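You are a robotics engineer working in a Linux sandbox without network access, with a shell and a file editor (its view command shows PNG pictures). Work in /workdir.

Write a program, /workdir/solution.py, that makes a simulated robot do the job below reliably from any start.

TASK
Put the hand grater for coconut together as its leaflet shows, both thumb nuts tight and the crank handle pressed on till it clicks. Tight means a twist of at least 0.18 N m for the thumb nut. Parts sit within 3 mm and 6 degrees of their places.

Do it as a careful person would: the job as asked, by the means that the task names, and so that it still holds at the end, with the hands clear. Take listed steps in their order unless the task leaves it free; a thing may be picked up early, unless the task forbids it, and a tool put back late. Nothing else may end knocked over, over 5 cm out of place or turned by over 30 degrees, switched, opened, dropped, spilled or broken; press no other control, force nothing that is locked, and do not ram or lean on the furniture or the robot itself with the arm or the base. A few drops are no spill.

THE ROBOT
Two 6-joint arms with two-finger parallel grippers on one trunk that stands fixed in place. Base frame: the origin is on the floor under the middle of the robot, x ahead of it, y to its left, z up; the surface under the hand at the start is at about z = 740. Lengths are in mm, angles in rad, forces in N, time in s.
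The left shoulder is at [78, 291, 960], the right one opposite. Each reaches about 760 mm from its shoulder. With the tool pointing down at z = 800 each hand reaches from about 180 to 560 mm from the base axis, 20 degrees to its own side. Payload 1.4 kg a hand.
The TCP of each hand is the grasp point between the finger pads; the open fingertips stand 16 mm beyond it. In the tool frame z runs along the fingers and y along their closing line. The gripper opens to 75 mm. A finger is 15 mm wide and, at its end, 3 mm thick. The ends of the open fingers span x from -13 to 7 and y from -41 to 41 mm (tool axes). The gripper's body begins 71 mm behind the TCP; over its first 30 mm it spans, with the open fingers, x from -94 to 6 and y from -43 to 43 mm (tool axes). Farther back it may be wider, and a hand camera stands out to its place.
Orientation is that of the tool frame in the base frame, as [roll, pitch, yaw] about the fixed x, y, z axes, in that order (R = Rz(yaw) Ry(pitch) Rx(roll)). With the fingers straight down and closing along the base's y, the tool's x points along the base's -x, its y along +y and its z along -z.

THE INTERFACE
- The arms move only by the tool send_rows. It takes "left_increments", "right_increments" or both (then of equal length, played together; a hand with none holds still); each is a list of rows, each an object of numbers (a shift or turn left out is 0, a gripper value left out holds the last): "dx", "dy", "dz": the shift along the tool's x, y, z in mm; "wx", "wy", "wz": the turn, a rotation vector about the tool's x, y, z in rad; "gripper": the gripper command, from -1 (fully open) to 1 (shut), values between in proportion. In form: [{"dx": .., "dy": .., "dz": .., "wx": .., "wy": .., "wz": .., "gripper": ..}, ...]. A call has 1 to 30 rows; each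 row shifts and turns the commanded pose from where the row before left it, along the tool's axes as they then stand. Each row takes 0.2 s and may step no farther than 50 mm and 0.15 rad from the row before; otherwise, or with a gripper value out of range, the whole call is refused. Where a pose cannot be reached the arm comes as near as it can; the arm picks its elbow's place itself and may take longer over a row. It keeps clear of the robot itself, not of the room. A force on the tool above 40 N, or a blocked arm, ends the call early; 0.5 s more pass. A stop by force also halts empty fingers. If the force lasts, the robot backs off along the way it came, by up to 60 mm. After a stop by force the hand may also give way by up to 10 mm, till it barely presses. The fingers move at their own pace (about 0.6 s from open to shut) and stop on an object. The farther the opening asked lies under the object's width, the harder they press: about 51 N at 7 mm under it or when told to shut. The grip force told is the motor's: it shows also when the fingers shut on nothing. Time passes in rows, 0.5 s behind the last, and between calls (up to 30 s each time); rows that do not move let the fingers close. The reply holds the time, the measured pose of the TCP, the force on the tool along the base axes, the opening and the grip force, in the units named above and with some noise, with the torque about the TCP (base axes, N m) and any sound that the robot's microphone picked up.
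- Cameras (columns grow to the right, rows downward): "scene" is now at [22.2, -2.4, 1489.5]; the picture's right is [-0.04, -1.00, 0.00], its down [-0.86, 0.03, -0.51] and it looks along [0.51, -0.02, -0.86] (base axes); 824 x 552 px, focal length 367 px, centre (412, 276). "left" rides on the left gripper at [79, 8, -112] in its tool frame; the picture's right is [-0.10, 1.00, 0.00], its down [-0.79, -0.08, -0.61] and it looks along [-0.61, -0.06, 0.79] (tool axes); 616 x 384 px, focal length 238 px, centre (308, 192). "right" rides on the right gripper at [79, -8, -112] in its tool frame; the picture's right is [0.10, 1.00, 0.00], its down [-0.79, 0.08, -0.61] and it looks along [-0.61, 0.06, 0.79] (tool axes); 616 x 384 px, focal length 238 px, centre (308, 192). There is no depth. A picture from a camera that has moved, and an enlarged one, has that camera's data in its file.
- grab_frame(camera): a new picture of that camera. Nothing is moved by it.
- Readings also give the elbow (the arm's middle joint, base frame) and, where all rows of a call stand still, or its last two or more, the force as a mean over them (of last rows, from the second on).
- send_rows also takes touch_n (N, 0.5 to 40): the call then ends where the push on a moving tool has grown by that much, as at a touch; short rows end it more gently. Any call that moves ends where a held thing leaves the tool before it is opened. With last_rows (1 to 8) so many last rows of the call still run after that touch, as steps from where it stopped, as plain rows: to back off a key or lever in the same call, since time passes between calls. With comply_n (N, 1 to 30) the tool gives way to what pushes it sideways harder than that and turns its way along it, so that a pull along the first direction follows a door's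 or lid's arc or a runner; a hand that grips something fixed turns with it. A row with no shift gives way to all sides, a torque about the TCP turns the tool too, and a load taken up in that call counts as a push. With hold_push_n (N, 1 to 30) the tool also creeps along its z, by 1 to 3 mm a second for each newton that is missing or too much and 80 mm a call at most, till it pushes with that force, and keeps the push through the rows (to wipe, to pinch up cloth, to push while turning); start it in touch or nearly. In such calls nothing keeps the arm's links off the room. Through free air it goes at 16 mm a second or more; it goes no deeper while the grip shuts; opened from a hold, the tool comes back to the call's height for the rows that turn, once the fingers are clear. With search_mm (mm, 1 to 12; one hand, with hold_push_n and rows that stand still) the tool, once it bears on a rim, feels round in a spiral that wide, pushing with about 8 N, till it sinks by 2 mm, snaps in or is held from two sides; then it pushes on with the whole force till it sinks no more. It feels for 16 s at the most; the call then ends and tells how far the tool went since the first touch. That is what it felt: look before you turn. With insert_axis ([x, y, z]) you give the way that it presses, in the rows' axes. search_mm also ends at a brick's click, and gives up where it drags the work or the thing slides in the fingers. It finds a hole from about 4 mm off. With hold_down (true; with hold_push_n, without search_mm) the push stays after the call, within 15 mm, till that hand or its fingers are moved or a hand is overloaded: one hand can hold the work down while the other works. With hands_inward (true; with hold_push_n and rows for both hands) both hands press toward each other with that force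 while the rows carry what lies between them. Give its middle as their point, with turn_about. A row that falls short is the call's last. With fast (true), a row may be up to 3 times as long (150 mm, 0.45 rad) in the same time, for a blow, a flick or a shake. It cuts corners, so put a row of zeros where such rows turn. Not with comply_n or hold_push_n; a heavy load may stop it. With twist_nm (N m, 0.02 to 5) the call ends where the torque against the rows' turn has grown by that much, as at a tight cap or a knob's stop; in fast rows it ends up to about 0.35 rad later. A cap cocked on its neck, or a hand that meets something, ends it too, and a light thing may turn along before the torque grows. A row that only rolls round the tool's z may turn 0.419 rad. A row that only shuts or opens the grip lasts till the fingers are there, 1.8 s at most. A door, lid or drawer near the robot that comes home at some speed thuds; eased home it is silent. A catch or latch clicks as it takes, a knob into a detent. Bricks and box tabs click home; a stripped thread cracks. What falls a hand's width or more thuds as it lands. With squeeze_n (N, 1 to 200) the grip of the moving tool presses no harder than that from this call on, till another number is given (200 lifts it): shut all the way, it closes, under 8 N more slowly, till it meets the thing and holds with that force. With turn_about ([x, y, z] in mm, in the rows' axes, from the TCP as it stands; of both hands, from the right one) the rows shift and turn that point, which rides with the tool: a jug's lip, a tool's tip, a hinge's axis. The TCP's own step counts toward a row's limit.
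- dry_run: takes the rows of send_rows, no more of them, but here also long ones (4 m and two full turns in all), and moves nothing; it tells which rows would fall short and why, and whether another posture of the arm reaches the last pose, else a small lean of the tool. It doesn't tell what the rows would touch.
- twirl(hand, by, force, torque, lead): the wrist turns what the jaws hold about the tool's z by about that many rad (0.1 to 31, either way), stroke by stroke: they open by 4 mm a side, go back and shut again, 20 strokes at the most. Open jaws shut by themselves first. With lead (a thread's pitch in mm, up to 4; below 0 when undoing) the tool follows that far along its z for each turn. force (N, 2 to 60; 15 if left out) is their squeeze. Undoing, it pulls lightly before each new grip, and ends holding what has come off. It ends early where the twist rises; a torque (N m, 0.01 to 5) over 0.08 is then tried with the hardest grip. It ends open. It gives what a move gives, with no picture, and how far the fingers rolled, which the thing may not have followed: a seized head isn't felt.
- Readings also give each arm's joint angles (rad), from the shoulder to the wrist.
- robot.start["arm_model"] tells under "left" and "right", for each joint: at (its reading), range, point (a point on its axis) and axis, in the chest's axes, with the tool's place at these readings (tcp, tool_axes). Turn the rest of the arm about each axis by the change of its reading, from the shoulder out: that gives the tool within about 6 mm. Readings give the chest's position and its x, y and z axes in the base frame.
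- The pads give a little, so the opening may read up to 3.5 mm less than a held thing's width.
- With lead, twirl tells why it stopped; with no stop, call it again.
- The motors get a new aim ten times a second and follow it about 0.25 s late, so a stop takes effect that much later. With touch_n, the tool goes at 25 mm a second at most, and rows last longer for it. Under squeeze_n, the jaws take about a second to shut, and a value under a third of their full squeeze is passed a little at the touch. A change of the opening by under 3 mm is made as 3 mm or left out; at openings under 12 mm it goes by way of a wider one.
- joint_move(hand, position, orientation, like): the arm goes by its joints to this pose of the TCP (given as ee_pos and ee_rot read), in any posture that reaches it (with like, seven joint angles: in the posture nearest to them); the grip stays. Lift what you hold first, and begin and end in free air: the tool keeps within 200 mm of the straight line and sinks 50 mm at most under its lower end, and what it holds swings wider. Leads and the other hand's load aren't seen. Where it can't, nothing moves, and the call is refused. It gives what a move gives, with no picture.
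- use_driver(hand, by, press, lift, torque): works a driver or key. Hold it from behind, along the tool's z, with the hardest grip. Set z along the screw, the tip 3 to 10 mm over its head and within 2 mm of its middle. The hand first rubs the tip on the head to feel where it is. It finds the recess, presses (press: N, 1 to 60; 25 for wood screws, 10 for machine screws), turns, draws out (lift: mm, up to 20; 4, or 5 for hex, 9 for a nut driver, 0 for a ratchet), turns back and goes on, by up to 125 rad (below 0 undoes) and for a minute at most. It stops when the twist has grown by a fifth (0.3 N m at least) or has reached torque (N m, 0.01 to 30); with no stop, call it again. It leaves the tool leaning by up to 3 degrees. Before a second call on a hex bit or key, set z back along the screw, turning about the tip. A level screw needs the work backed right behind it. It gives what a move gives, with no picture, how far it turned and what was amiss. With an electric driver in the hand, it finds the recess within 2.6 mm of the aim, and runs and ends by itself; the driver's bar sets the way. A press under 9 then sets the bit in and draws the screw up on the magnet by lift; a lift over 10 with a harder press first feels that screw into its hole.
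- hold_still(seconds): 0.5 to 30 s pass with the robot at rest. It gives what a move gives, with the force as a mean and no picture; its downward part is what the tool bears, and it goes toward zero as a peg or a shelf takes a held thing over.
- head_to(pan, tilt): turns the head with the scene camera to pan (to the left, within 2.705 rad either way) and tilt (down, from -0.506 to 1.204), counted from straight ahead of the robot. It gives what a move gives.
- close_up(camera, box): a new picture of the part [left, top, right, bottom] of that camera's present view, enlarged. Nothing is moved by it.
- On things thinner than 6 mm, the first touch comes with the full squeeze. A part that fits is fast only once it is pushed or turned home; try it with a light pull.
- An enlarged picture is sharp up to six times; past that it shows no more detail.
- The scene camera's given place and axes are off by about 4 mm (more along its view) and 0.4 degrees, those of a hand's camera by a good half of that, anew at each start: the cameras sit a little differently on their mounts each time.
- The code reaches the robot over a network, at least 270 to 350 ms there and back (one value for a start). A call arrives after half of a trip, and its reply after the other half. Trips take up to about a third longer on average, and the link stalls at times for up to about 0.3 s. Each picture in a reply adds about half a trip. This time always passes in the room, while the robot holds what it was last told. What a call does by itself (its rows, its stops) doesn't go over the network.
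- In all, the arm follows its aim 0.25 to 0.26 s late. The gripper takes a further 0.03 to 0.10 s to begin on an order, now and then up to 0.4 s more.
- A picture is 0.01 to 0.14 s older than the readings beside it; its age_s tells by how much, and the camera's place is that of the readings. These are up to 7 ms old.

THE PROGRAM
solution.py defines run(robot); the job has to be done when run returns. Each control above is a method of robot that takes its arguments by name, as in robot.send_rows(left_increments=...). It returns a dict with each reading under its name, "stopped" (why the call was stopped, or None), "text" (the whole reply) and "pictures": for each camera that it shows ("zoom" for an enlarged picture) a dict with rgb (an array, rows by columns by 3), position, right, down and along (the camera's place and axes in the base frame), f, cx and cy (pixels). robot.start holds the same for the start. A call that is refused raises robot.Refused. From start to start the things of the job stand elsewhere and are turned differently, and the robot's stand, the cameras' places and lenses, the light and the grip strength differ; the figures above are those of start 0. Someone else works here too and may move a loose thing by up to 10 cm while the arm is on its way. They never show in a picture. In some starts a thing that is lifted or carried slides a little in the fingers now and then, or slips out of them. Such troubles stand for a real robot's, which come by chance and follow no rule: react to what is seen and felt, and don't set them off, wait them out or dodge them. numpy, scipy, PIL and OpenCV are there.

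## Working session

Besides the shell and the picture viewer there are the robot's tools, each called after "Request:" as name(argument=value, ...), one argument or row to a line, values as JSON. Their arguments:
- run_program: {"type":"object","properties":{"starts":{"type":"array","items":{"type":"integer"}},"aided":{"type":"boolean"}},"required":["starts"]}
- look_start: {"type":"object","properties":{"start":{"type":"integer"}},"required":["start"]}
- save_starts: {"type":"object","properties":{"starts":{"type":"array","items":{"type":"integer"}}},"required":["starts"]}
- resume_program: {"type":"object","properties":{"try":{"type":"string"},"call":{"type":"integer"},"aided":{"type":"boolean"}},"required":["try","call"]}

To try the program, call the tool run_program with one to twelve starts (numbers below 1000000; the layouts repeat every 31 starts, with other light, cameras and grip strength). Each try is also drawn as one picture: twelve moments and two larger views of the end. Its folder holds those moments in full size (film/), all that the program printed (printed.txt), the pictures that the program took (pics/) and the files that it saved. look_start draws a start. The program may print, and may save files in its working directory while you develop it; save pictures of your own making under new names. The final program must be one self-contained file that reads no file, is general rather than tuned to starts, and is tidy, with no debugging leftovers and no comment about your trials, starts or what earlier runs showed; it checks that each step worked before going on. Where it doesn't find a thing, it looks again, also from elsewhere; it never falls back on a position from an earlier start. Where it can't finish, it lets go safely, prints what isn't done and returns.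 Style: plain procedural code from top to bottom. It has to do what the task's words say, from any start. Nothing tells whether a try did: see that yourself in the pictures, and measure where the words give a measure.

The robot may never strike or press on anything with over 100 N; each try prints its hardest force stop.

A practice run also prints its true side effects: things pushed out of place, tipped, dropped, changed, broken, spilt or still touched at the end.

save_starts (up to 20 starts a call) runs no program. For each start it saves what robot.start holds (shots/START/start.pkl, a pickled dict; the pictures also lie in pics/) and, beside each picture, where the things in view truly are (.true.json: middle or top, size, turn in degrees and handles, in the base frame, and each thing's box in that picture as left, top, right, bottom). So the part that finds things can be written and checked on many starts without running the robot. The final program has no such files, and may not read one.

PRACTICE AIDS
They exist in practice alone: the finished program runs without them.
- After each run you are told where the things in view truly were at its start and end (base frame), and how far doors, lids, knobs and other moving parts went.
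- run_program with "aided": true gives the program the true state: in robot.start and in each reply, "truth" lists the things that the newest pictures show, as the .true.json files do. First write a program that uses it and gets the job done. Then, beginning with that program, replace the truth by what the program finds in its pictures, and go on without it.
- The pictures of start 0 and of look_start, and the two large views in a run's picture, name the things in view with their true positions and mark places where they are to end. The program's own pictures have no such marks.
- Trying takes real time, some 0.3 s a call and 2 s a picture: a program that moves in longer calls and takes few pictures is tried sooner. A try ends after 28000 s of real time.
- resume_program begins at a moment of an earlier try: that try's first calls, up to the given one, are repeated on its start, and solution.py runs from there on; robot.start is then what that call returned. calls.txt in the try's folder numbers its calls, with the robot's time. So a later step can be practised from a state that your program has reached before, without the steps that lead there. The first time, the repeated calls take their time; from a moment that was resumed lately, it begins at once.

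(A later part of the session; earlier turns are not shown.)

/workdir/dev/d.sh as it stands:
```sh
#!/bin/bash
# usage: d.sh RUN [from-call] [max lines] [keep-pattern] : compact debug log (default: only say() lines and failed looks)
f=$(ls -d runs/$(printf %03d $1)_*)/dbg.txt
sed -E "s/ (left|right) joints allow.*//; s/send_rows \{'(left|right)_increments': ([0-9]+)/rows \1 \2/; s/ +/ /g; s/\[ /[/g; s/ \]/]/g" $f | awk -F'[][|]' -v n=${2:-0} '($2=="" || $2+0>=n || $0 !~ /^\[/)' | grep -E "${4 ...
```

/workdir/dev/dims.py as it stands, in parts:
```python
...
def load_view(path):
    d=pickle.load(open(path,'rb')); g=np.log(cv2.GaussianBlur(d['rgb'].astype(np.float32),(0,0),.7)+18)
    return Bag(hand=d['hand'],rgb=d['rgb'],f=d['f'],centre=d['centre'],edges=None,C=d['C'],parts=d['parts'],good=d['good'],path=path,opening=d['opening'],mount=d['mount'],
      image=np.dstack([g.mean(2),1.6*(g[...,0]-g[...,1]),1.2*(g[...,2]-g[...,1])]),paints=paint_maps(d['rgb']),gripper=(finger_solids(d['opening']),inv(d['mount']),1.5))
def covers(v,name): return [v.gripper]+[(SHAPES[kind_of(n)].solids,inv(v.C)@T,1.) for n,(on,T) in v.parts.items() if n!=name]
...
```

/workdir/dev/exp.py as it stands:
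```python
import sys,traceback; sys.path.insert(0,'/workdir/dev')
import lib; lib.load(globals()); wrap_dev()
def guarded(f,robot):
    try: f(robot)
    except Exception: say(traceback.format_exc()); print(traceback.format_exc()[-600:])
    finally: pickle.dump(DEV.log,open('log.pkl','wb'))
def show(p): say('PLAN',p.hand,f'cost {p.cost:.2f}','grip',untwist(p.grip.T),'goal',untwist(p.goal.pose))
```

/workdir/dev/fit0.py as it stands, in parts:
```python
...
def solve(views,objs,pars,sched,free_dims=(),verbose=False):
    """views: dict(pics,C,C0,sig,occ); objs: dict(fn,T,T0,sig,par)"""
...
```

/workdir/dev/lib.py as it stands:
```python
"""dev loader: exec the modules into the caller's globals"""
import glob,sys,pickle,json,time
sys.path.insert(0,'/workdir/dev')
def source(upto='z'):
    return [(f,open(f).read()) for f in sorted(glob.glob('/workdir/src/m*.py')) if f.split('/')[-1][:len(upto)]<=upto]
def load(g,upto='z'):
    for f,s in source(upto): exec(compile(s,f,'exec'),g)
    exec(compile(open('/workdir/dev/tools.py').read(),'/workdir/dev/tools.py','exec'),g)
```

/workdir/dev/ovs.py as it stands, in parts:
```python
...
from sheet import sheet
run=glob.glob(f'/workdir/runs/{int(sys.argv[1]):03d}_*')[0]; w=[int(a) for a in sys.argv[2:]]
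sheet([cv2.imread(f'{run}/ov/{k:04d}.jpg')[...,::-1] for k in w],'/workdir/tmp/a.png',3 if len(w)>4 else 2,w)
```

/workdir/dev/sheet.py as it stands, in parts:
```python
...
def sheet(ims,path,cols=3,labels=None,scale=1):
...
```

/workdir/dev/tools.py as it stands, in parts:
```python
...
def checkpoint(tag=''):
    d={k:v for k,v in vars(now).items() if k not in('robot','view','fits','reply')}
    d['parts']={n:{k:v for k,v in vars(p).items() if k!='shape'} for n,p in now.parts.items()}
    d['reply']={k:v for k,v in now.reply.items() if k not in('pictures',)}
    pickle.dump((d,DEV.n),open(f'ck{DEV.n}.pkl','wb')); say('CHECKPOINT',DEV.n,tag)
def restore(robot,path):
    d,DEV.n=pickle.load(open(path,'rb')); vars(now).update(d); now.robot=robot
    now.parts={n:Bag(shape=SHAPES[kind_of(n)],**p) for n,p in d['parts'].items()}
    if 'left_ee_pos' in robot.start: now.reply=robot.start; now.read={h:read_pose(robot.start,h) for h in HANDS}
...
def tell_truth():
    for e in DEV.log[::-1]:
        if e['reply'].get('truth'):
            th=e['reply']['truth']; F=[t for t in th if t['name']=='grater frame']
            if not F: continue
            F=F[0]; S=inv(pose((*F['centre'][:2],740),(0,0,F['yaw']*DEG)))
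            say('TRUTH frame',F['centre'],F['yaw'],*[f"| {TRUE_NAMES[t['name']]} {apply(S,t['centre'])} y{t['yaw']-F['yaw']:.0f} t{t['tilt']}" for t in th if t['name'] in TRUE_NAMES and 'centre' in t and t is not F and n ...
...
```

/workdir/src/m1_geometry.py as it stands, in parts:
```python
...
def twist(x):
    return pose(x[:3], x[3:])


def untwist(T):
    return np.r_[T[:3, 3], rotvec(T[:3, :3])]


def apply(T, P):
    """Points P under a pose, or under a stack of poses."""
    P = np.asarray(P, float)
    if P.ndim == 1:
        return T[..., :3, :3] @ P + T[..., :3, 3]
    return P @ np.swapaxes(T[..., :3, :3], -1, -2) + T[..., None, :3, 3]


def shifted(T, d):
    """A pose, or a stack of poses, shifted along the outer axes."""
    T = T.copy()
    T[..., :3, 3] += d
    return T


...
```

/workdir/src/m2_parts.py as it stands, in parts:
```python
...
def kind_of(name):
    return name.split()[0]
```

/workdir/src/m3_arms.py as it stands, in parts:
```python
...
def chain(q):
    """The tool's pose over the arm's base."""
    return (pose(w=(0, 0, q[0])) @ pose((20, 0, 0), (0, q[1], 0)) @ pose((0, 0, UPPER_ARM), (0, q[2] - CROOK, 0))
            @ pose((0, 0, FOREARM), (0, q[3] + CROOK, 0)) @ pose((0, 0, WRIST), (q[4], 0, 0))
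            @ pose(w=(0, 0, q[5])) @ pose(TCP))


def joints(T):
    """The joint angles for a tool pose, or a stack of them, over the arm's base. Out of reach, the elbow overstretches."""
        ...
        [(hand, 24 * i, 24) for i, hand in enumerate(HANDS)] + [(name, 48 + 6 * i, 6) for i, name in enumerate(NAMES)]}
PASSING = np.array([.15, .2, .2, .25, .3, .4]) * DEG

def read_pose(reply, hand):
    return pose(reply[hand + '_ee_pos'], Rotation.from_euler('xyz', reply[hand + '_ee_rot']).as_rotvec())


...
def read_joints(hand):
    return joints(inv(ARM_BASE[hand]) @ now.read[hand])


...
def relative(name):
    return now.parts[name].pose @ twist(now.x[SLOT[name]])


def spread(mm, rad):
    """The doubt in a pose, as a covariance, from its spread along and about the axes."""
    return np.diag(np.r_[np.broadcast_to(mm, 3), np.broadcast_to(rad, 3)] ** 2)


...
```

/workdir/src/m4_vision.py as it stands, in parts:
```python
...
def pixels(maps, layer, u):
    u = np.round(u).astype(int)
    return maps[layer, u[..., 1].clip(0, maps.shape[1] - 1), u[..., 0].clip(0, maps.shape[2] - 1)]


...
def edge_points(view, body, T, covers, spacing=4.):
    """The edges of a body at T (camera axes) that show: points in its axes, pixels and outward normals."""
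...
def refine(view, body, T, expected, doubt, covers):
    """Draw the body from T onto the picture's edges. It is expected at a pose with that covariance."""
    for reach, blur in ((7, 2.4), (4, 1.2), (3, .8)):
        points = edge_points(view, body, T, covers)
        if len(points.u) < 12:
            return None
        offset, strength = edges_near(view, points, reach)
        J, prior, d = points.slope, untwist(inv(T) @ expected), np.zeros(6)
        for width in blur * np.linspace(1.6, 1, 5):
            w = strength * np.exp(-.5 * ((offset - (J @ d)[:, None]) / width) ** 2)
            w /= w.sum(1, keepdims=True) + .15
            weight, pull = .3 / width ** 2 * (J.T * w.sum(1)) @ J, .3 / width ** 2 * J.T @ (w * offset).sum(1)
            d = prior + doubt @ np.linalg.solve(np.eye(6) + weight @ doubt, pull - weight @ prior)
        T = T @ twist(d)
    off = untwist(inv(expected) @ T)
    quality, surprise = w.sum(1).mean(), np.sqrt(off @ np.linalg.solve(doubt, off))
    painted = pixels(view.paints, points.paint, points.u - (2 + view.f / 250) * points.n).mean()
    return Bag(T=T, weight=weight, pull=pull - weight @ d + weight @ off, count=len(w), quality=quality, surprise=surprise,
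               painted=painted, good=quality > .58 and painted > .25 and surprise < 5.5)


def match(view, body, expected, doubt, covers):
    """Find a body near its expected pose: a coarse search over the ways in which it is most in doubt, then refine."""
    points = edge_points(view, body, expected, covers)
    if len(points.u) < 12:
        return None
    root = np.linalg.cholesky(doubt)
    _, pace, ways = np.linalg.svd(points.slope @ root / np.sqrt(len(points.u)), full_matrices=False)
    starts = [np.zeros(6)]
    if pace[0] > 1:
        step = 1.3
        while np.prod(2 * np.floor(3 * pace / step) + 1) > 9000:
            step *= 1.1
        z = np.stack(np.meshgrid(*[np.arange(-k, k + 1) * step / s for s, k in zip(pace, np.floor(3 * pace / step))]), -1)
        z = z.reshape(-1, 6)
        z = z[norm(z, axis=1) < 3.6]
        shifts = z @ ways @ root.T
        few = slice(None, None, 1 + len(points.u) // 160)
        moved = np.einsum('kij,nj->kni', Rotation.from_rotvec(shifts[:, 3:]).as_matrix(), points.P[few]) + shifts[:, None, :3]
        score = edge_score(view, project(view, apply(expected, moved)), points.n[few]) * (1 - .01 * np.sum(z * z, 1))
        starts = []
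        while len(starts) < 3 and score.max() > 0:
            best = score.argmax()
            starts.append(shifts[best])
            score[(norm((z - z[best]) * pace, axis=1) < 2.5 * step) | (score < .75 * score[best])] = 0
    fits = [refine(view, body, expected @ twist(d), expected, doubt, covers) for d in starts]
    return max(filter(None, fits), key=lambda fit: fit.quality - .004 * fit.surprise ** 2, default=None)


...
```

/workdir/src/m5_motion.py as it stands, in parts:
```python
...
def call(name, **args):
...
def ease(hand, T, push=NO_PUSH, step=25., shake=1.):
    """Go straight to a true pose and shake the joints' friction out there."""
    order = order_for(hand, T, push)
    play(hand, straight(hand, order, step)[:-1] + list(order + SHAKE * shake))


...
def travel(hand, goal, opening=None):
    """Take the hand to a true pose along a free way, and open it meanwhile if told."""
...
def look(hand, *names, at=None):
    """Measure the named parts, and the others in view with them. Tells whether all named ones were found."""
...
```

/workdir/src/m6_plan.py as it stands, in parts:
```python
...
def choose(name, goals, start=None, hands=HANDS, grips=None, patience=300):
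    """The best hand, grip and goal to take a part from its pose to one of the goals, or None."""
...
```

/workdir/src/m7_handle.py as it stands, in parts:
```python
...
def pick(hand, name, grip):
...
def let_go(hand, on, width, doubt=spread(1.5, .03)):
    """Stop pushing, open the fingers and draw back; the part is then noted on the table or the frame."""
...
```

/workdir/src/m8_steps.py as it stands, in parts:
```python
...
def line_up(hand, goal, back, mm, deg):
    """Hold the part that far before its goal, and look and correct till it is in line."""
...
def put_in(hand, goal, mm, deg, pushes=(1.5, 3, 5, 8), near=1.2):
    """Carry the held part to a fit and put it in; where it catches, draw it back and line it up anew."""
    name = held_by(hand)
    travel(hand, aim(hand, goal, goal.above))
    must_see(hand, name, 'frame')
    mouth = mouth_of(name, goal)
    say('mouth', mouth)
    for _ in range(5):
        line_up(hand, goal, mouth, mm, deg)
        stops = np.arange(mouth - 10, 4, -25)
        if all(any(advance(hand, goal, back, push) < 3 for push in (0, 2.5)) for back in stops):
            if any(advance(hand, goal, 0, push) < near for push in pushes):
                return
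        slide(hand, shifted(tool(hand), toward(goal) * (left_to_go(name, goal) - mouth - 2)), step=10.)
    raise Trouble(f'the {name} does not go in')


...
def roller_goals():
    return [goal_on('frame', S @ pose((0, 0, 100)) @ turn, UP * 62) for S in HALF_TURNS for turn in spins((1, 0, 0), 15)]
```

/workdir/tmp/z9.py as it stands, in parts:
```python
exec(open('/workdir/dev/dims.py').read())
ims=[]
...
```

Request:
resume_program(
  try="015_start0",
  call=50,
  aided=true,
)

```text
start 0: the program ran to its end; ended at 237 s after 94 calls; force stops 0; side effects: none; picture: runs/016_start0/film.png
truly, at the start (base frame, mm): grater frame middle [530.0, -22.0, 812.0], turned 92.0 degrees; catch pan middle [368.0, 225.0, 758.0], turned -90.0 degrees; bearing block middle [275.0, 215.0, 762.0], turned -5.0 degrees; bearing block middle [325.0, 140.0, 762.0], turned 84.0 degrees; pinned roller middle [394.0, 20.0, 763.0], turned -180.0 degrees; feed hopper middle [523.0, 172.0, 765.0], turned -88.0 degrees; wooden pusher middle [318.0, -29.0, 781.0], turned 83.0 degrees; crank handle middle [378.0, -194.0, 753.0], turned 6.0 degrees; thumb nut middle [497.0, -184.0, 754.0], turned -178.0 degrees; thumb nut middle [604.0, -231.0, 754.0], turned -161.0 degrees; flour box middle [363.0, -460.0, 760.0], turned 0.0 degrees; coconut milk brick middle [343.0, -370.0, 758.0], turned 2.0 degrees; brown carton left bottom flap middle [343.0, -615.0, 749.0], turned to 0.0 degrees (shut 90.0, open 0.0); pandan paste box middle [438.0, -365.0, 757.0], turned -87.0 degrees; brown carton front bottom flap middle [339.0, -650.0, 742.0], turned to 0.0 degrees (shut 90.0, open 0.0); brown carton left wall middle [433.0, -615.0, 749.0], turned to 2.0 degrees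 (shut 90.0, open 0.0)
truly, at the end (base frame, mm): grater frame middle [530.0, -22.0, 812.0], turned 92.0 degrees; catch pan middle [530.0, -22.0, 776.0], turned 92.0 degrees; bearing block middle [528.0, 38.0, 844.0], turned 93.0 degrees; pinned roller middle [394.0, 20.0, 763.0], turned -180.0 degrees; feed hopper middle [523.0, 172.0, 765.0], turned -88.0 degrees; wooden pusher middle [318.0, -29.0, 781.0], turned 83.0 degrees; crank handle middle [378.0, -194.0, 753.0], turned 6.0 degrees; thumb nut middle [497.0, -184.0, 754.0], turned -178.0 degrees; grater leaflet middle [755.0, -37.0, 873.0], turned -87.0 degrees; shipping label middle [553.0, -360.0, 815.0], turned -90.0 degrees; label feeder middle [579.0, -360.0, 777.0], turned -90.0 degrees
truly, parts that move: brown carton left bottom flap turns from 90 (shut) to 0 (open) degrees: 0 at the start, 0 to 0 on the way, 0 at the end; brown carton front bottom flap turns from 90 (shut) to 0 (open) degrees: 0 at the start, 0 to 0 on the way, 0 at the end; brown carton left wall turns from 90 (shut) to 0 (open) degrees: 2 at the start, 2 to 2 on the way, 2 at the end
, line 4, in guarded
  File "solution.py", line 14, in main
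    pick(h,n,p.grip); say('in hand',untwist(relative(n)@p.grip.T)); checkpoint('roller held')
    ~~~~^^^^^^^^^^^^
  File "/workdir/src/m7_handle.py", line 22, in pick
    reach_for(hand, name, grip)
    ~~~~~~~~~^^^^^^^^^^^^^^^^^^
  File "/workdir/src/m7_handle.py", line 15, in reach_for
    must_see(hand, name)
    ~~~~~~~~^^^^^^^^^^^^
  File "/workdir/src/m5_motion.py", line 227, in must_see
    raise Trouble(f"the {hand} camera does not find the {' and '.join(names)}")
<run_path>.Trouble: the right camera does not find the roller
```

```bash
cd /workdir; dev/d.sh 16 0 60
```

```text
[50|87] PLAN right cost 0.78 grip [-0. -15.73 32. -1.93 1.93 0.52] goal [-60. 0. 82. 0. 0. 3.14]
[59|103] in hand [2.34 0.17 0.27 -0. 0.01 0.01]
[61|108] mouth 50.0
[63|111] line up [-1.15 2.07 46.24] [0.76 0.25 -0.03]
[65|114] line up [-0.77 1.14 47.93] [0.41 0.11 0.09]
[67|116] line up [-0.53 -0.82 50.94] [-0.01 0.1 0.]
[69|119] advance 40.0 0 [0.56 -0.54 40.7] [-0.04 -0.2 -0.21]
[71|122] advance 15.0 0 [0.73 -0.84 16.59] [-0.37 -0.26 -0.12]
[73|126] advance 0 1.5 [0.31 -0.89 -0.04] [-0.11 0.08 0.06]
[77|130] block 1 [-59.81 -0.3 81.65 -0.87 -0.2 178.62]
[77|130] TRUTH frame [530.0, -22.0, 812.0] 92.0 | pan [0. 0. 36.] y0 t0 | block [-60.03 0.1 104.] y-181 t0
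[77|130] CHECKPOINT 77 block 1 in
[77|130] PLAN left cost 1.31 grip [-0. -12. 33. 2.22 2.22 0.] goal [350.02 175.01 739.86 -0. -0. 2.5]
[97|161] block 2 [347.56 177.35 739.86]
[97|161] PLAN left cost 0.88 grip [0. 15.73 32. 1.93 1.93 -0.52] goal [60. 0. 82. 0. 0. 0.]
[106|174] in hand [-1.08 0.03 0.12 0.01 0. 0.01]
[108|178] mouth 50.0
[110|181] line up [3.98 3.92 45.77] [1.01 -0.7 0.28]
[112|184] line up [0.9 2.06 47.26] [0.2 -0.28 -0.23]
[114|186] line up [0.11 1.34 50.09] [0.23 -0.08 0.02]
[116|189] line up [0.08 0.2 51.22] [-0.1 0.18 0.06]
[118|192] advance 40.0 0 [-0.4 -2.52 45.69] [-1.11 0.37 0.17]
[120|195] advance 40.0 2.5 [-0.44 -3.65 45.6] [-1.14 0.21 0.1]
[123|199] line up [0.26 0.23 48.75] [-0.1 -0.09 0.09]
[125|202] advance 40.0 0 [-0.4 -2.48 45.59] [-0.81 0.27 0.21]
[127|205] advance 40.0 2.5 [-0.34 -2.84 45.42] [-1. 0.14 0.15]
[130|209] line up [0.15 0.51 47.75] [0.13 0. -0.01]
[132|211] advance 40.0 0 [0.58 -0.04 38.85] [-0.02 -0. 0.26]
[134|215] advance 15.0 0 [0.01 -0.31 15.64] [0.22 0.25 0.08]
[136|218] advance 0 1.5 [0.4 -0.41 -0.13] [-0.18 -0.17 0.38]
[140|222] block 2 [59.92 -0.95 81.16 0.4 -0.09 1.34]
[140|222] TRUTH frame [530.0, -22.0, 812.0] 92.0 | pan [0. 0. 36.] y0 t0 | block [-60.03 0.1 104.] y-181 t0 | block [60.03 -0.1 104.] y1 t0
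[140|222] CHECKPOINT 140 block 2 in
[140|222] PLAN right cost 0.89 grip [3.93 0. -0.52 3.11 0. -0.41] goal [0. 0. 100. 0. 0.41 3.11]
[144|236] look right ('roller',) ok=False f=417 1.4s corr 6.2mm 0.66deg fra 318/79/100/4.2 hop 39/78/79/0.7 pan 170/75/88/3.9 rol 304/77/73/6.3! pus 216/48/58/2.4!
[144|236] Traceback (most recent call last):
 File "<string>", line 4, in guarded
 File "solution.py", line 14, in main
 pick(h,n,p.grip); say('in hand',untwist(relative(n)@p.grip.T)); checkpoint('roller held')
 ~~~~^^^^^^^^^^^^
 File "/workdir/src/m7_handle.py", line 22, in pick
 reach_for(hand, name, grip)
 ~~~~~~~~~^^^^^^^^^^^^^^^^^^
 File "/workdir/src/m7_handle.py", line 15, in reach_for
 must_see(hand, name)
 ~~~~~~~~^^^^^^^^^^^^
 File "/workdir/src/m5_motion.py", line 227, in must_see
 raise Trouble(f"the {hand} camera does not find the {' and '.join(names)}")
<run_path>.Trouble: the right camera does not find the roller
```

```bash
cd /workdir; cat > dev/ov1.py <<'E'
"""python dev/ov1.py RUN n [scale] [names to refit]: overlay of a saved view; refitted parts in magenta"""
exec(open('/workdir/dev/dims.py').read())
run=glob.glob(f'/workdir/runs/{int(sys.argv[1]):03d}_*')[0]; ims=[]
for n in sys.argv[2].split(','):
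    v=load_view(f'{run}/ov/{int(n):04d}.pkl'); s=float(sys.argv[3]) if len(sys.argv)>3 else 1.5
    im=cv2.resize(v.rgb,None,fx=s,fy=s,interpolation=cv2.INTER_CUBIC)
    for name,(on,W) in v.parts.items():
        T=inv(v.C)@W; col=(0,255,255); cov=covers(v,name)
        if any(name.startswith(a) for a in sys.argv[4:]):
            f=match(v,SHAPES[kind_of(name)],T,spread(3,.05),cov)
            if f: d=untwist(inv(T)@f.T); print(n,name,d[:3],d[3:]/DEG,f'q {f.quality:.2f} painted {f.painted:.2f}'); T=f.T; col=(255,0,255)
        for x,y in (edge_points(v,SHAPES[kind_of(name)],T,cov,spacing=5/s).u+.5)*s-.5: cv2.circle(im,(int(round(x)),int(round(y))),1 if s>=2 else 0,col,-1)
    ims.append(im)
sheet(ims,'/workdir/tmp/a.png',min(2,len(ims)))
E
python dev/ov1.py 16 144 2 roller pusher
```

```text
144 roller [ 3.24 -1.61  4.56] [ 1.86 -1.36 -0.4 ] q 0.78 painted 0.73
144 pusher [-2.92  2.36  4.86] [ 0.41  0.68 -0.08] q 0.68 painted 0.82
```

View /workdir/tmp/a.png

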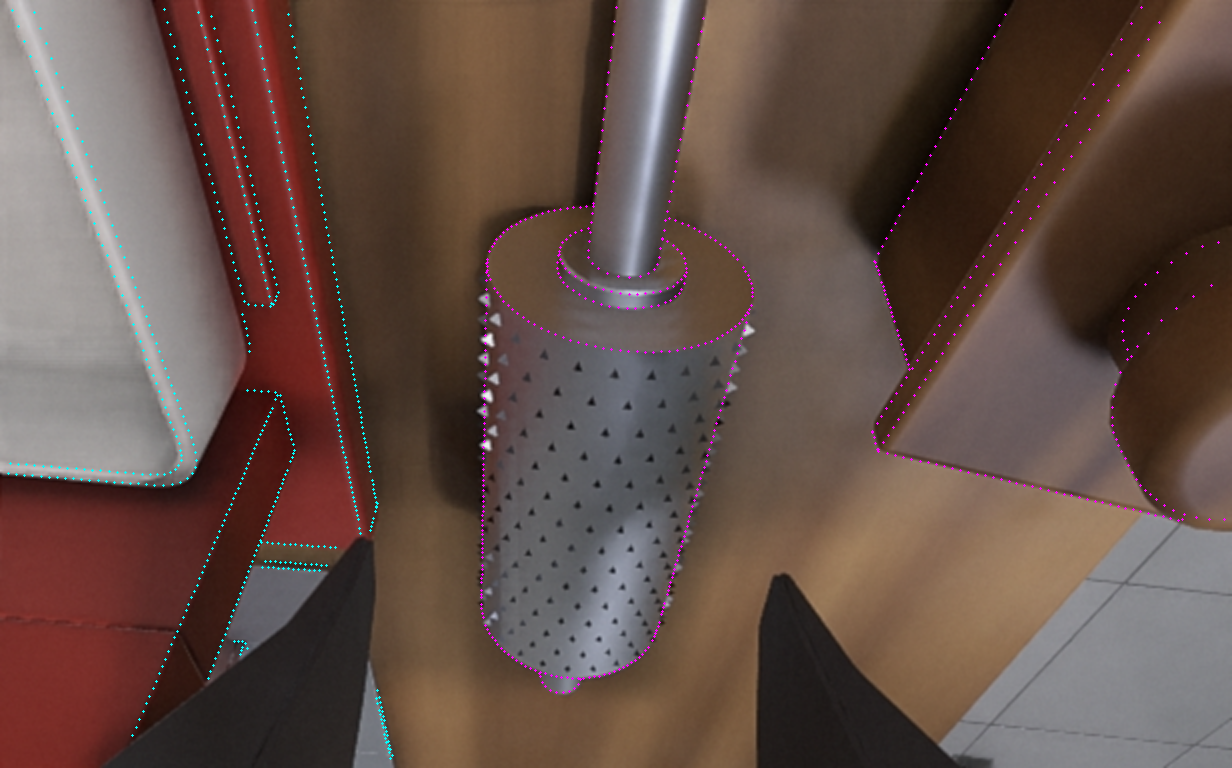

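```bash
cd /workdir; python - <<'E'
s=open('src/m4_vision.py').read()
old=s[s.index("    off = untwist(inv(expected) @ T)\n    quality"):s.index("def match(")]
new='''    # Neighbouring points share the model's faults, so many of them tell no more than a few.
    trust = min(1, 70 / len(w)) / (1 + (.25 * view.f / np.median(apply(T, points.P)[:, 2])) ** 2)
    weight, pull = trust * weight, trust * (pull - weight @ d + weight @ untwist(inv(expected) @ T))
    strained = np.linalg.solve(np.eye(6) + weight @ doubt, pull)
    quality, surprise = w.sum(1).mean(), np.sqrt(strained @ doubt @ strained)
    painted = pixels(view.paints, points.paint, points.u - (2 + view.f / 250) * points.n).mean()
    return Bag(T=T, weight=weight, pull=pull, count=len(w), quality=quality, surprise=surprise,
               painted=painted, good=quality > .58 and painted > .25 and surprise < 5.5)


'''
s=s.replace(old,new); open('src/m4_vision.py','w').write(s)
s=open('src/m3_arms.py').read()
s=s.replace("PASSING = np.array([.15, .2, .2, .25, .3, .4]) * DEG","PASSING = np.array([.25, .3, .3, .4, .45, .6]) * DEG"); open('src/m3_arms.py','w').write(s)
s=open('src/m8_steps.py').read()
s=s.replace('''    for _ in range(5):
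        line_up(hand, goal, mouth, mm, deg)''','''    for _ in range(9):
        line_up(hand, goal, mouth, mm, deg)''')
open('src/m8_steps.py','w').write(s)
E
cat > solution.py <<'E'
exec(open('/workdir/dev/exp.py').read())
def main(robot):
    restore(robot,'/workdir/runs/016_start0/ck140.pkl')
    n='roller'; p=choose(n,[g for g in roller_goals() if g.T[1,0]<0]); show(p); h=p.hand
    pick(h,n,p.grip); say('in hand',untwist(relative(n)@p.grip.T)); checkpoint('roller held')
    put_in(h,p.goal,.8,1.)
    let_go(h,'frame',46); look(h,n,'frame'); say(n,rel(n)); tell_truth(); checkpoint(n+' in')
def run(robot): guarded(main,robot)
E
sed -i 's/print(traceback.format_exc()\[-600:\])/print(traceback.format_exc()[-90:])/' dev/exp.py
```

```text
(no output)
```

Request:
resume_program(
  try="016_start0",
  call=140,
  aided=true,
)

```text
start 0: the program ran to its end; ended at 390 s after 109 calls; force stops 0; side effects: none; picture: runs/017_start0/film.png
truly, at the start (base frame, mm): grater frame middle [530.0, -22.0, 812.0], turned 92.0 degrees; catch pan middle [368.0, 225.0, 758.0], turned -90.0 degrees; bearing block middle [275.0, 215.0, 762.0], turned -5.0 degrees; bearing block middle [325.0, 140.0, 762.0], turned 84.0 degrees; pinned roller middle [394.0, 20.0, 763.0], turned -180.0 degrees; feed hopper middle [523.0, 172.0, 765.0], turned -88.0 degrees; wooden pusher middle [318.0, -29.0, 781.0], turned 83.0 degrees; crank handle middle [378.0, -194.0, 753.0], turned 6.0 degrees; thumb nut middle [497.0, -184.0, 754.0], turned -178.0 degrees; thumb nut middle [604.0, -231.0, 754.0], turned -161.0 degrees; flour box middle [363.0, -460.0, 760.0], turned 0.0 degrees; coconut milk brick middle [343.0, -370.0, 758.0], turned 2.0 degrees; brown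 carton left bottom flap middle [343.0, -615.0, 749.0], turned to 0.0 degrees (shut 90.0, open 0.0); pandan paste box middle [438.0, -365.0, 757.0], turned -87.0 degrees; brown carton front bottom flap middle [339.0, -650.0, 742.0], turned to 0.0 degrees (shut 90.0, open 0.0); brown carton left wall middle [433.0, -615.0, 749.0], turned to 2.0 degrees (shut 90.0, open 0.0)
truly, at the end (base frame, mm): grater frame middle [530.0, -22.0, 812.0], turned 92.0 degrees; catch pan middle [530.0, -22.0, 776.0], turned 92.0 degrees; bearing block middle [533.0, -81.0, 844.0], turned -88.0 degrees; bearing block middle [528.0, 38.0, 844.0], turned 92.0 degrees; pinned roller middle [531.0, -37.0, 840.0], turned -178.0 degrees; feed hopper middle [523.0, 172.0, 765.0], turned -88.0 degrees; wooden pusher middle [318.0, -29.0, 781.0], turned 83.0 degrees; crank handle middle [378.0, -194.0, 753.0], turned 6.0 degrees; thumb nut middle [497.0, -184.0, 754.0], turned -178.0 degrees; thumb nut middle [604.0, -231.0, 754.0], turned -161.0 degrees; grater leaflet middle [755.0, -37.0, 873.0], turned -87.0 degrees
truly, parts that move: brown carton left bottom flap turns from 90 (shut) to 0 (open) degrees: 0 at the start, 0 to 0 on the way, 0 at the end; brown carton front bottom flap turns from 90 (shut) to 0 (open) degrees: 0 at the start, 0 to 0 on the way, 0 at the end; brown carton left wall turns from 90 (shut) to 0 (open) degrees: 2 at the start, 2 to 2 on the way, 2 at the end
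```

```bash
cd /workdir; dev/d.sh 17 0 60 "look|line|adv|hand|roller|TRUTH|CHECK|STOP|Troub"
```

```text
[144|237] look right ('roller',) ok=True f=416 1.0s corr 2.9mm 0.31deg fra 319/79/100/1.5 hop 39/82/74/0.6 pan 130/75/100/0.7 rol 301/77/74/1.7 pus 209/68/81/1.1
[146|240] look right ('roller',) ok=True f=380 1.1s corr 3.8mm 0.49deg fra 266/74/100/1.8 hop 22/60/68/0.6 pan 109/64/78/1.2 rol 301/77/69/1.8 pus 199/68/82/1.2
[151|247] look right ('roller',) ok=True f=336 1.5s corr 1.0mm 0.21deg fra 326/74/100/1.1 hop 42/60/67/1.0 pan 113/65/83/0.9 rol 275/82/67/1.1 pus 231/64/81/1.6
[151|247] in hand [2.42 0.02 -0.43 -0. 0.01 -0.]
[151|247] CHECKPOINT 151 roller held
[153|253] look right ('roller', 'frame') ok=True f=337 1.7s corr 2.8mm 0.17deg fra 334/76/99/1.2 pan 106/78/90/0.9 rol 274/76/66/2.3 pus 62/77/68/1.5 blo1 174/76/61/2.3
[155|256] look right ('roller', 'frame') ok=True f=329 1.2s corr 1.5mm 0.13deg fra 354/77/98/0.9 pan 107/80/88/1.0 rol 265/76/65/0.4 pus 60/74/85/1.3 blo1 185/75/65/2.3
[155|256] line up [-0.76 6.9 35.55] [2.34 0.97 -0.13]
[157|259] look right ('roller', 'frame') ok=True f=342 1.2s corr 1.0mm 0.17deg fra 336/76/98/0.8 pan 98/79/86/0.9 rol 279/78/68/0.3 pus 75/76/65/1.5 blo1 162/80/65/2.1
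[157|259] line up [-0.52 0.36 48.68] [0.43 0.2 -0.19]
[159|262] look right ('roller', 'frame') ok=True f=333 1.2s corr 2.8mm 0.24deg fra 330/76/99/1.0 pan 105/78/90/0.8 rol 272/77/66/0.2 pus 69/76/67/1.4 blo1 175/79/71/1.8
[159|262] advance 41.0 0 [1.48 1.99 41.22] [0.42 -0.15 0.]
[161|265] look right ('roller', 'frame') ok=True f=317 1.4s corr 1.9mm 0.11deg fra 330/77/98/0.8 pan 100/74/82/0.7 rol 256/77/85/0.1 pus 71/72/86/1.5 blo1 204/78/68/1.8
[161|265] advance 16.0 0 [3.3 -0.68 29.64] [-0.69 -1. -0.02]
[163|268] look right ('roller', 'frame') ok=True f=317 2.0s corr 1.9mm 0.18deg fra 326/76/96/1.3 pan 101/74/83/0.7 rol 256/77/86/0.2 pus 65/74/85/1.5 blo1 199/79/64/1.7
[163|268] advance 16.0 2.5 [3.7 -0.46 29.25] [-0.69 -1.19 -0.22]
[166|272] look right ('roller', 'frame') ok=True f=342 1.2s corr 3.6mm 0.33deg fra 353/75/94/1.3 pan 106/79/88/0.8 rol 278/77/71/0.1 pus 76/77/68/1.2 blo1 147/80/73/1.5
[166|272] line up [2.82 1.62 49.] [0.32 -0.25 0.18]
[168|275] look right ('roller', 'frame') ok=True f=342 1.2s corr 2.9mm 0.07deg fra 329/76/97/0.8 pan 106/78/85/0.7 rol 277/78/71/0.2 pus 78/77/63/1.3 blo1 142/80/70/1.5
[168|275] line up [1.1 1.17 53.28] [0.05 0.17 -0.13]
[170|278] look right ('roller', 'frame') ok=True f=342 1.2s corr 2.7mm 0.21deg fra 321/76/98/1.7 pan 107/80/90/0.6 rol 278/77/77/0.1 pus 82/78/65/1.2 blo1 130/80/80/1.1
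[170|278] line up [3.02 1.51 55.53] [-0.03 -0.34 0.32]
[172|281] look right ('roller', 'frame') ok=True f=342 1.2s corr 2.3mm 0.16deg fra 330/77/98/0.7 pan 107/79/88/0.7 rol 278/78/74/0.1 pus 79/78/68/1.1 blo1 137/80/67/1.3
[172|281] line up [2.37 -0.37 54.12] [-0.15 -0.18 -0.24]
[174|283] look right ('roller', 'frame') ok=True f=342 1.7s corr 3.0mm 0.13deg fra 332/76/98/0.5 pan 104/78/87/0.6 rol 278/77/71/0.1 pus 74/78/65/1.0 blo1 149/80/70/1.4
[174|283] line up [1.72 1.56 49.55] [0.38 0.01 -0.03]
[176|286] look right ('roller', 'frame') ok=True f=342 1.1s corr 1.8mm 0.14deg fra 335/76/98/0.5 pan 100/79/88/0.7 rol 277/79/69/0.1 pus 73/78/68/1.0 blo1 153/80/68/1.3
[176|286] line up [1.06 0.72 47.77] [0.09 0.02 -0.09]
[178|289] look right ('roller', 'frame') ok=True f=335 1.2s corr 2.4mm 0.19deg fra 327/76/99/0.6 pan 100/78/86/0.6 rol 273/77/67/0.1 pus 71/79/68/1.0 blo1 161/80/65/1.2
[178|289] advance 41.0 0 [2.07 0.18 43.03] [-0.15 -0.07 -0.13]
[180|292] look right ('roller', 'frame') ok=True f=315 1.4s corr 2.2mm 0.15deg fra 324/78/96/0.8 pan 99/75/86/0.8 rol 254/75/85/0.1 pus 72/74/86/0.9 blo1 206/78/67/1.1
[180|292] advance 16.0 0 [2.89 -0.72 29.56] [-0.85 -0.72 0.08]
[182|295] look right ('roller', 'frame') ok=True f=316 1.2s corr 2.1mm 0.17deg fra 333/76/97/0.9 pan 99/73/83/0.6 rol 254/77/88/0.1 pus 68/75/85/1.1 blo1 208/78/66/1.3
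[182|295] advance 16.0 2.5 [3.22 -0.52 29.12] [-0.68 -1.15 -0.12]
[185|299] look right ('roller', 'frame') ok=True f=342 1.7s corr 3.2mm 0.30deg fra 344/77/95/1.0 pan 106/79/90/0.7 rol 278/77/72/0.1 pus 75/79/63/0.9 blo1 141/79/74/1.0
[185|299] line up [2.78 1.18 50.43] [0.17 -0.3 0.24]
[187|302] look right ('roller', 'frame') ok=True f=342 1.2s corr 2.0mm 0.17deg fra 327/76/99/0.4 pan 106/79/87/0.7 rol 278/77/73/0.1 pus 79/79/67/1.1 blo1 150/79/72/1.1
[187|302] line up [1.91 0.37 52.49] [0. 0.1 -0.04]
[189|305] look right ('roller', 'frame') ok=True f=341 1.2s corr 2.2mm 0.20deg fra 328/76/98/0.5 pan 103/77/86/0.7 rol 277/76/71/0.1 pus 71/78/66/1.0 blo1 161/79/66/1.0
[189|305] line up [1.33 1.37 46.49] [0.2 -0.02 0.01]
[191|308] look right ('roller', 'frame') ok=True f=342 1.3s corr 0.9mm 0.16deg fra 331/76/98/0.4 pan 103/78/88/0.5 rol 278/77/73/0.1 pus 79/78/63/0.9 blo1 147/79/67/1.0
[191|308] line up [1.97 -0.06 52.95] [-0.05 -0.28 -0.01]
[193|311] look right ('roller', 'frame') ok=True f=342 1.4s corr 3.0mm 0.16deg fra 321/77/98/1.2 pan 105/79/88/0.6 rol 278/77/73/0.1 pus 81/79/64/0.8 blo1 149/81/74/1.0
[193|311] line up [1.7 0.87 53.7] [0.08 -0.08 0.07]
[195|313] look right ('roller', 'frame') ok=True f=342 1.2s corr 2.0mm 0.17deg fra 333/76/99/0.4 pan 105/79/86/0.6 rol 279/77/71/0.1 pus 79/80/65/0.9 blo1 148/79/71/1.0
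[195|313] line up [1.69 0.78 52.1] [-0.1 -0.21 -0.02]
[197|316] look right ('roller', 'frame') ok=True f=342 1.6s corr 2.0mm 0.15deg fra 333/76/98/0.5 pan 104/78/88/0.6 rol 278/78/71/0.1 pus 80/77/66/0.9 blo1 142/80/61/1.0
[197|316] line up [2.29 -0.73 49.67] [0.07 -0.08 -0.02]
[199|319] look right ('roller', 'frame') ok=True f=327 1.2s corr 2.3mm 0.13deg fra 336/76/99/0.7 pan 106/77/87/0.8 rol 272/76/68/0.1 pus 71/78/85/0.7 blo1 191/78/65/0.9
[199|319] advance 41.0 0 [1.6 1.12 37.51] [0.41 0.18 -0.16]
[201|322] look right ('roller', 'frame') ok=True f=315 1.3s corr 2.9mm 0.16deg fra 330/77/97/1.0 pan 99/73/83/0.4 rol 250/77/86/0.1 pus 70/75/84/0.8 blo1 206/78/62/1.0
[201|322] advance 16.0 0 [2.76 -0.56 29.38] [-0.85 -0.97 -0.23]
[203|325] look right ('roller', 'frame') ok=True f=317 1.3s corr 1.9mm 0.17deg fra 329/77/98/0.9 pan 100/76/85/0.9 rol 250/77/85/0.1 pus 63/75/86/0.9 blo1 201/78/60/0.8
[203|325] advance 16.0 2.5 [3.19 -0.27 29.14] [-0.58 -1.04 -0.41]
[206|330] look right ('roller', 'frame') ok=True f=342 1.2s corr 3.6mm 0.37deg fra 347/76/93/1.2 pan 108/81/89/0.8 rol 278/77/71/0.1 pus 79/78/65/0.5 blo1 143/79/76/0.8
[206|330] line up [2.63 2.45 50.23] [0.3 0.07 0.21]
[208|332] look right ('roller', 'frame') ok=True f=342 1.1s corr 2.0mm 0.09deg fra 331/76/98/0.5 pan 104/78/89/0.6 rol 277/78/70/0.1 pus 71/79/68/0.6 blo1 159/81/70/1.0
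[208|332] line up [1.23 0.49 49.06] [0.3 0.19 -0.12]
[210|335] look right ('roller', 'frame') ok=True f=342 1.1s corr 2.2mm 0.09deg fra 326/76/98/0.5 pan 105/79/87/0.6 rol 278/79/73/0.1 pus 75/77/68/0.7 blo1 142/79/73/1.0
[210|335] line up [2.14 0.17 53.06] [0.04 -0.37 -0.29]
```

```bash
cd /workdir; cat > tmp/q1.py <<'E'
exec(open('/workdir/dev/dims.py').read())
run=glob.glob(f'/workdir/runs/{int(sys.argv[1]):03d}_*')[0]; L={e['n']:e for e in pickle.load(open(run+'/log.pkl','rb'))}; h=sys.argv[2]
for n in range(int(sys.argv[3]),int(sys.argv[4])):
    if not os.path.exists(f'{run}/ov/{n:04d}.pkl') or L[n-1]['name']!='send_rows': continue
    d=pickle.load(open(f'{run}/ov/{n:04d}.pkl','rb')); A=read_pose(L[n-1]['reply'],h); B=d['read']; T=d['C']@inv(d['mount'])
    q=lambda T: joints(inv(ARM_BASE[h])@T)/DEG
    print(n,'pic-reply',B[:3,3]-A[:3,3],(q(B)-q(A)),'true-read',T[:3,3]-B[:3,3],'q',q(B).round() if n==int(sys.argv[3]) else '')
E
python tmp/q1.py 17 right 166 200
```

```text
166 pic-reply [-1.08  1.85  0.58] [ 0.19  0.04 -0.22  0.16 -0.08  0.19] true-read [-1.49 -4.44 -3.35] q [ 34.  53.  48.  58.  -4. -62.]
168 pic-reply [-1.66  3.29  1.38] [ 0.39  0.13 -0.55  0.38  0.04  0.24] true-read [-0.93 -5.32 -3.36] q 
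170 pic-reply [-0.36  1.46  0.15] [ 0.12  0.27 -0.55  0.3  -0.06  0.21] true-read [-1.55 -4.35 -2.97] q 
172 pic-reply [-1.01  1.79  0.43] [ 0.18  0.13 -0.36  0.25 -0.09  0.25] true-read [-1.51 -4.14 -2.87] q 
174 pic-reply [-1.26  2.95  0.12] [ 0.32  0.24 -0.49  0.25 -0.01  0.29] true-read [-1.62 -4.43 -3.02] q 
176 pic-reply [-0.78  1.98  0.89] [ 0.19  0.18 -0.55  0.36 -0.07  0.2 ] true-read [-1.45 -4.87 -3.16] q 
178 pic-reply [-0.61  2.04  0.23] [ 0.18  0.4  -0.84  0.54 -0.09  0.2 ] true-read [-1.53 -4.74 -3.03] q 
180 pic-reply [-0.61  2.05  0.42] [ 0.17  0.33 -0.75  0.5  -0.1   0.24] true-read [-1.27 -5.07 -2.42] q 
182 pic-reply [-0.62  1.95  0.74] [ 0.18  0.21 -0.58  0.38 -0.05  0.23] true-read [-0.95 -5.35 -1.92] q 
185 pic-reply [-0.97  2.07  0.9 ] [ 0.22  0.07 -0.33  0.2  -0.03  0.18] true-read [-1.45 -4.31 -3.16] q 
187 pic-reply [-0.8   1.88  0.27] [ 0.19  0.23 -0.5   0.29 -0.04  0.31] true-read [-1.59 -4.42 -3.05] q 
189 pic-reply [-0.65  1.94  0.62] [ 0.16  0.12 -0.37  0.18 -0.12  0.2 ] true-read [-1.7  -4.34 -3.4 ] q 
191 pic-reply [-0.36  1.05 -0.65] [ 0.09  0.21 -0.27  0.11 -0.06  0.17] true-read [-1.6  -4.56 -3.28] q 
193 pic-reply [-0.93  2.06  0.45] [ 0.21  0.32 -0.73  0.49 -0.04  0.27] true-read [-1.85 -3.87 -3.04] q 
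195 pic-reply [-1.03  2.14  0.31] [ 0.21  0.26 -0.59  0.38 -0.07  0.3 ] true-read [-1.67 -4.24 -3.  ] q 
197 pic-reply [-1.43  2.08 -0.02] [ 0.26  0.14 -0.28  0.21  0.02  0.3 ] true-read [-1.38 -4.73 -3.2 ] q 
199 pic-reply [-0.82  1.25  1.13] [ 0.14  0.05 -0.36  0.34 -0.03  0.13] true-read [-1.49 -4.29 -3.4 ] q 
```

```bash
cd /workdir; grep CHECK runs/017_start0/dbg.txt; cat > solution.py <<'E'
exec(open('/workdir/dev/exp.py').read())
def main(robot):
    restore(robot,'/workdir/runs/017_start0/ck151.pkl'); h='right'
    goal=[g for g in roller_goals() if g.T[1,0]<0]; goal=min(goal,key=lambda g: gap(g.pose,twist([0,0,100,0,.41,3.11]))[1])
    T=aim(h,goal,UP*70); travel(h,T); rng=np.random.default_rng(0)
    base=[.6,1,-1,1,1,1]
    pats={'old':[0,1.2,-.9,.6,-.3,0],'still':[0,1.2,-.9,.6,-.3,0,0,0],'slow':[0,1.2,1.2,-.9,-.9,.6,.6,-.3,-.3,0,0,0],'long':[0,1.5,-1.3,1.1,-.9,.7,-.5,.3,-.15,0,0,0]}
    for k,p in pats.items():
        globals()['SHAKE']=np.outer(p,base)*DEG; E=[]
        for i in range(7):
            ease(h,shifted(T,rng.normal(size=3)*(3,3,8))); O=chain(now.order[h])[:3,3]; e=[chain(read_joints(h))[:3,3]-O]
            for j in range(2): call('hold_still',seconds=.5); e.append(chain(read_joints(h))[:3,3]-O)
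            E.append(e)
        E=np.array(E); say('RES',k,*[f'{E[:,j].mean(0)}+-{E[:,j].std(0)}' for j in range(3)])
def run(robot): guarded(main,robot)
E
```

```text
[151|247] CHECKPOINT 151 roller held
[249|389] CHECKPOINT 249 roller in
```

Request:
resume_program(
  try="017_start0",
  call=151,
)

```text
start 0: the program ran to its end; ended at 403 s after 85 calls; force stops 0; side effects: grater roller is still touched; picture: runs/018_start0/film.png
truly, at the start (base frame, mm): grater frame middle [530.0, -22.0, 812.0], turned 92.0 degrees; catch pan middle [368.0, 225.0, 758.0], turned -90.0 degrees; bearing block middle [275.0, 215.0, 762.0], turned -5.0 degrees; bearing block middle [325.0, 140.0, 762.0], turned 84.0 degrees; pinned roller middle [394.0, 20.0, 763.0], turned -180.0 degrees; feed hopper middle [523.0, 172.0, 765.0], turned -88.0 degrees; wooden pusher middle [318.0, -29.0, 781.0], turned 83.0 degrees; crank handle middle [378.0, -194.0, 753.0], turned 6.0 degrees; thumb nut middle [497.0, -184.0, 754.0], turned -178.0 degrees; thumb nut middle [604.0, -231.0, 754.0], turned -161.0 degrees; flour box middle [363.0, -460.0, 760.0], turned 0.0 degrees; coconut milk brick middle [343.0, -370.0, 758.0], turned 2.0 degrees; brown carton left bottom flap middle [343.0, -615.0, 749.0], turned to 0.0 degrees (shut 90.0, open 0.0); pandan paste box middle [438.0, -365.0, 757.0], turned -87.0 degrees; brown carton front bottom flap middle [339.0, -650.0, 742.0], turned to 0.0 degrees (shut 90.0, open 0.0); brown carton left wall middle [433.0, -615.0, 749.0], turned to 2.0 degrees (shut 90.0, open 0.0)
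truly, at the end (base frame, mm): grater frame middle [530.0, -22.0, 812.0], turned 92.0 degrees; catch pan middle [530.0, -22.0, 776.0], turned 92.0 degrees; bearing block middle [532.0, -82.0, 844.0], turned -88.0 degrees; bearing block middle [528.0, 39.0, 844.0], turned 92.0 degrees; pinned roller middle [527.0, -38.0, 869.0], turned 118.0 degrees; feed hopper middle [523.0, 172.0, 765.0], turned -88.0 degrees; wooden pusher middle [318.0, -29.0, 781.0], turned 83.0 degrees; crank handle middle [378.0, -194.0, 753.0], turned 6.0 degrees; thumb nut middle [497.0, -184.0, 754.0], turned -178.0 degrees; thumb nut middle [604.0, -231.0, 754.0], turned -161.0 degrees; grater leaflet middle [755.0, -37.0, 873.0], turned -87.0 degrees; label feeder middle [579.0, -360.0, 777.0], turned -90.0 degrees
truly, parts that move: brown carton left bottom flap turns from 90 (shut) to 0 (open) degrees: 0 at the start, 0 to 0 on the way, 0 at the end; brown carton front bottom flap turns from 90 (shut) to 0 (open) degrees: 0 at the start, 0 to 0 on the way, 0 at the end; brown carton left wall turns from 90 (shut) to 0 (open) degrees: 2 at the start, 2 to 2 on the way, 2 at the end
```

```bash
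cd /workdir; dev/d.sh 18 0 10 "RES|Err|Troub"
```

```text
[173|286] RES old [-7.79 -2.52 -15.4]+-[0.5 0.3 1.22] [-7.69 -2.55 -15.27]+-[0.41 0.33 1.12] [-7.69 -2.55 -15.27]+-[0.41 0.33 1.12]
[194|321] RES still [-7.62 -1.89 -14.62]+-[0.35 0.42 1.56] [-7.72 -1.84 -14.53]+-[0.33 0.25 1.41] [-7.71 -1.82 -14.53]+-[0.35 0.23 1.41]
[215|362] RES slow [-7.74 -1.8 -15.64]+-[0.8 0.34 1.29] [-7.67 -1.93 -15.6]+-[0.72 0.4 1.27] [-7.69 -1.95 -15.58]+-[0.72 0.4 1.26]
[236|403] RES long [-7.57 -2.06 -14.81]+-[0.31 0.67 1.65] [-7.55 -2.06 -14.82]+-[0.3 0.67 1.64] [-7.55 -2.04 -14.82]+-[0.3 0.68 1.64]
```

```bash
cd /workdir; python tmp/q1.py 13 right 3 30 | cut -c1-75; python tmp/q1.py 16 left 80 125 | cut -c1-75; python - <<'E'
import pickle
L=pickle.load(open('/workdir/runs/017_start0/log.pkl','rb'))
for e in L:
    if 165<=e['n']<=168: print(e['n'],e['name'],e['reply'].get('time'),e['reply'].get('right_ee_pos'),list(e['reply']) if e['n']==166 else '', e['reply']['text'][:300] if e['n']==166 else '')
E
```

```text
5 pic-reply [ 236.92  688.78 -193.32] [ 107.66   87.18 -177.23    4.52    1
7 pic-reply [ 235.46  694.07 -223.42] [ 107.96   89.87 -177.74    2.42    1
12 pic-reply [ 232.35  694.94 -214.59] [ 108.21   89.   -177.67    3.09    
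15 pic-reply [ 175.17  432.14 -107.2 ] [ 90.05  21.81   2.74 -30.32   9.96 
17 pic-reply [ 184.04  433.32 -129.85] [ 89.5   24.8    4.24 -34.95  10.18 
19 pic-reply [ 185.76  432.84 -126.53] [ 89.56  24.64   3.7  -34.36  10.76 
21 pic-reply [ 188.88  433.55 -137.05] [ 89.18  26.04   4.36 -36.51  10.34 
23 pic-reply [ 198.97  432.06 -158.04] [ 88.19  29.12   5.27 -40.92  10.55 
25 pic-reply [ 207.02  433.58 -181.96] [ 87.56  32.83   5.96 -45.6   10.19 
27 pic-reply [ 216.13  433.84 -206.07] [ 86.84  37.02   5.75 -49.7   10.24 
29 pic-reply [ 222.14  433.52 -223.8 ] [ 86.29  39.93   5.92 -53.13  10.12 
80 pic-reply [ 0.09 -0.08 -0.23] [-0.01  0.02  0.03 -0.08 -0.03 -0.08] true
82 pic-reply [-0.06 -0.28 -0.03] [-0.02  0.03 -0.03  0.02  0.02 -0.13] true
87 pic-reply [-0.05 -0.09 -0.14] [-0.03 -0.08  0.15 -0.19 -0.03 -0.02] true
89 pic-reply [-0.44  1.13 -0.22] [ 0.16 -0.1   0.21 -0.1  -0.03  0.05] true
91 pic-reply [-0.44  0.85 -0.05] [ 0.09 -0.08  0.12  0.01 -0.08  0.01] true
93 pic-reply [-0.47  0.75 -0.1 ] [ 0.05 -0.14  0.24 -0.14 -0.12 -0.03] true
97 pic-reply [-0.48  1.13 -0.16] [ 0.16 -0.13  0.23 -0.1  -0.04  0.03] true
99 pic-reply [-1.13  0.63  0.2 ] [-0.09 -0.14  0.14  0.22 -0.08 -0.22] true
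101 pic-reply [-0.83  0.26  0.4 ] [-0.09 -0.16  0.12  0.15 -0.06 -0.22] tru
106 pic-reply [-0.78  0.28  0.26] [-0.08 -0.11  0.08  0.17 -0.06 -0.24] tru
108 pic-reply [-0.62 -0.06  0.19] [-0.08 -0.17  0.26 -0.1  -0.16 -0.16] tru
110 pic-reply [-0.86 -0.11  0.22] [-0.1  -0.17  0.24 -0.04 -0.16 -0.2 ] tru
112 pic-reply [-0.47  0.63 -0.38] [ 0.   -0.15  0.33 -0.14 -0.12 -0.16] tru
114 pic-reply [-0.64 -0.02  0.02] [-0.04 -0.09  0.13  0.02 -0.03 -0.15] tru
116 pic-reply [0.34 0.94 0.2 ] [ 0.09 -0.12  0.18 -0.13 -0.07 -0.01] true-r
118 pic-reply [-0.07  1.17  0.1 ] [ 0.09 -0.23  0.38 -0.2  -0.05 -0.06] tru
120 pic-reply [-0.71 -0.01  0.45] [-0.07 -0.16  0.16  0.02 -0.11 -0.13] tru
123 pic-reply [-0.76  0.12  0.2 ] [-0.04 -0.15  0.19  0.01 -0.05 -0.12] tru
165 send_rows 272.5 [530.6, -17.7, 895.4]  
166 close_up None None ['stopped', 'text', '1.44 times; it has an f, cx and cy of its own', 'truth'] 1.44 times; it has an f, cx and cy of its own
167 send_rows 275.3 [531.1, -19.9, 898.9]  
168 close_up None None  
```

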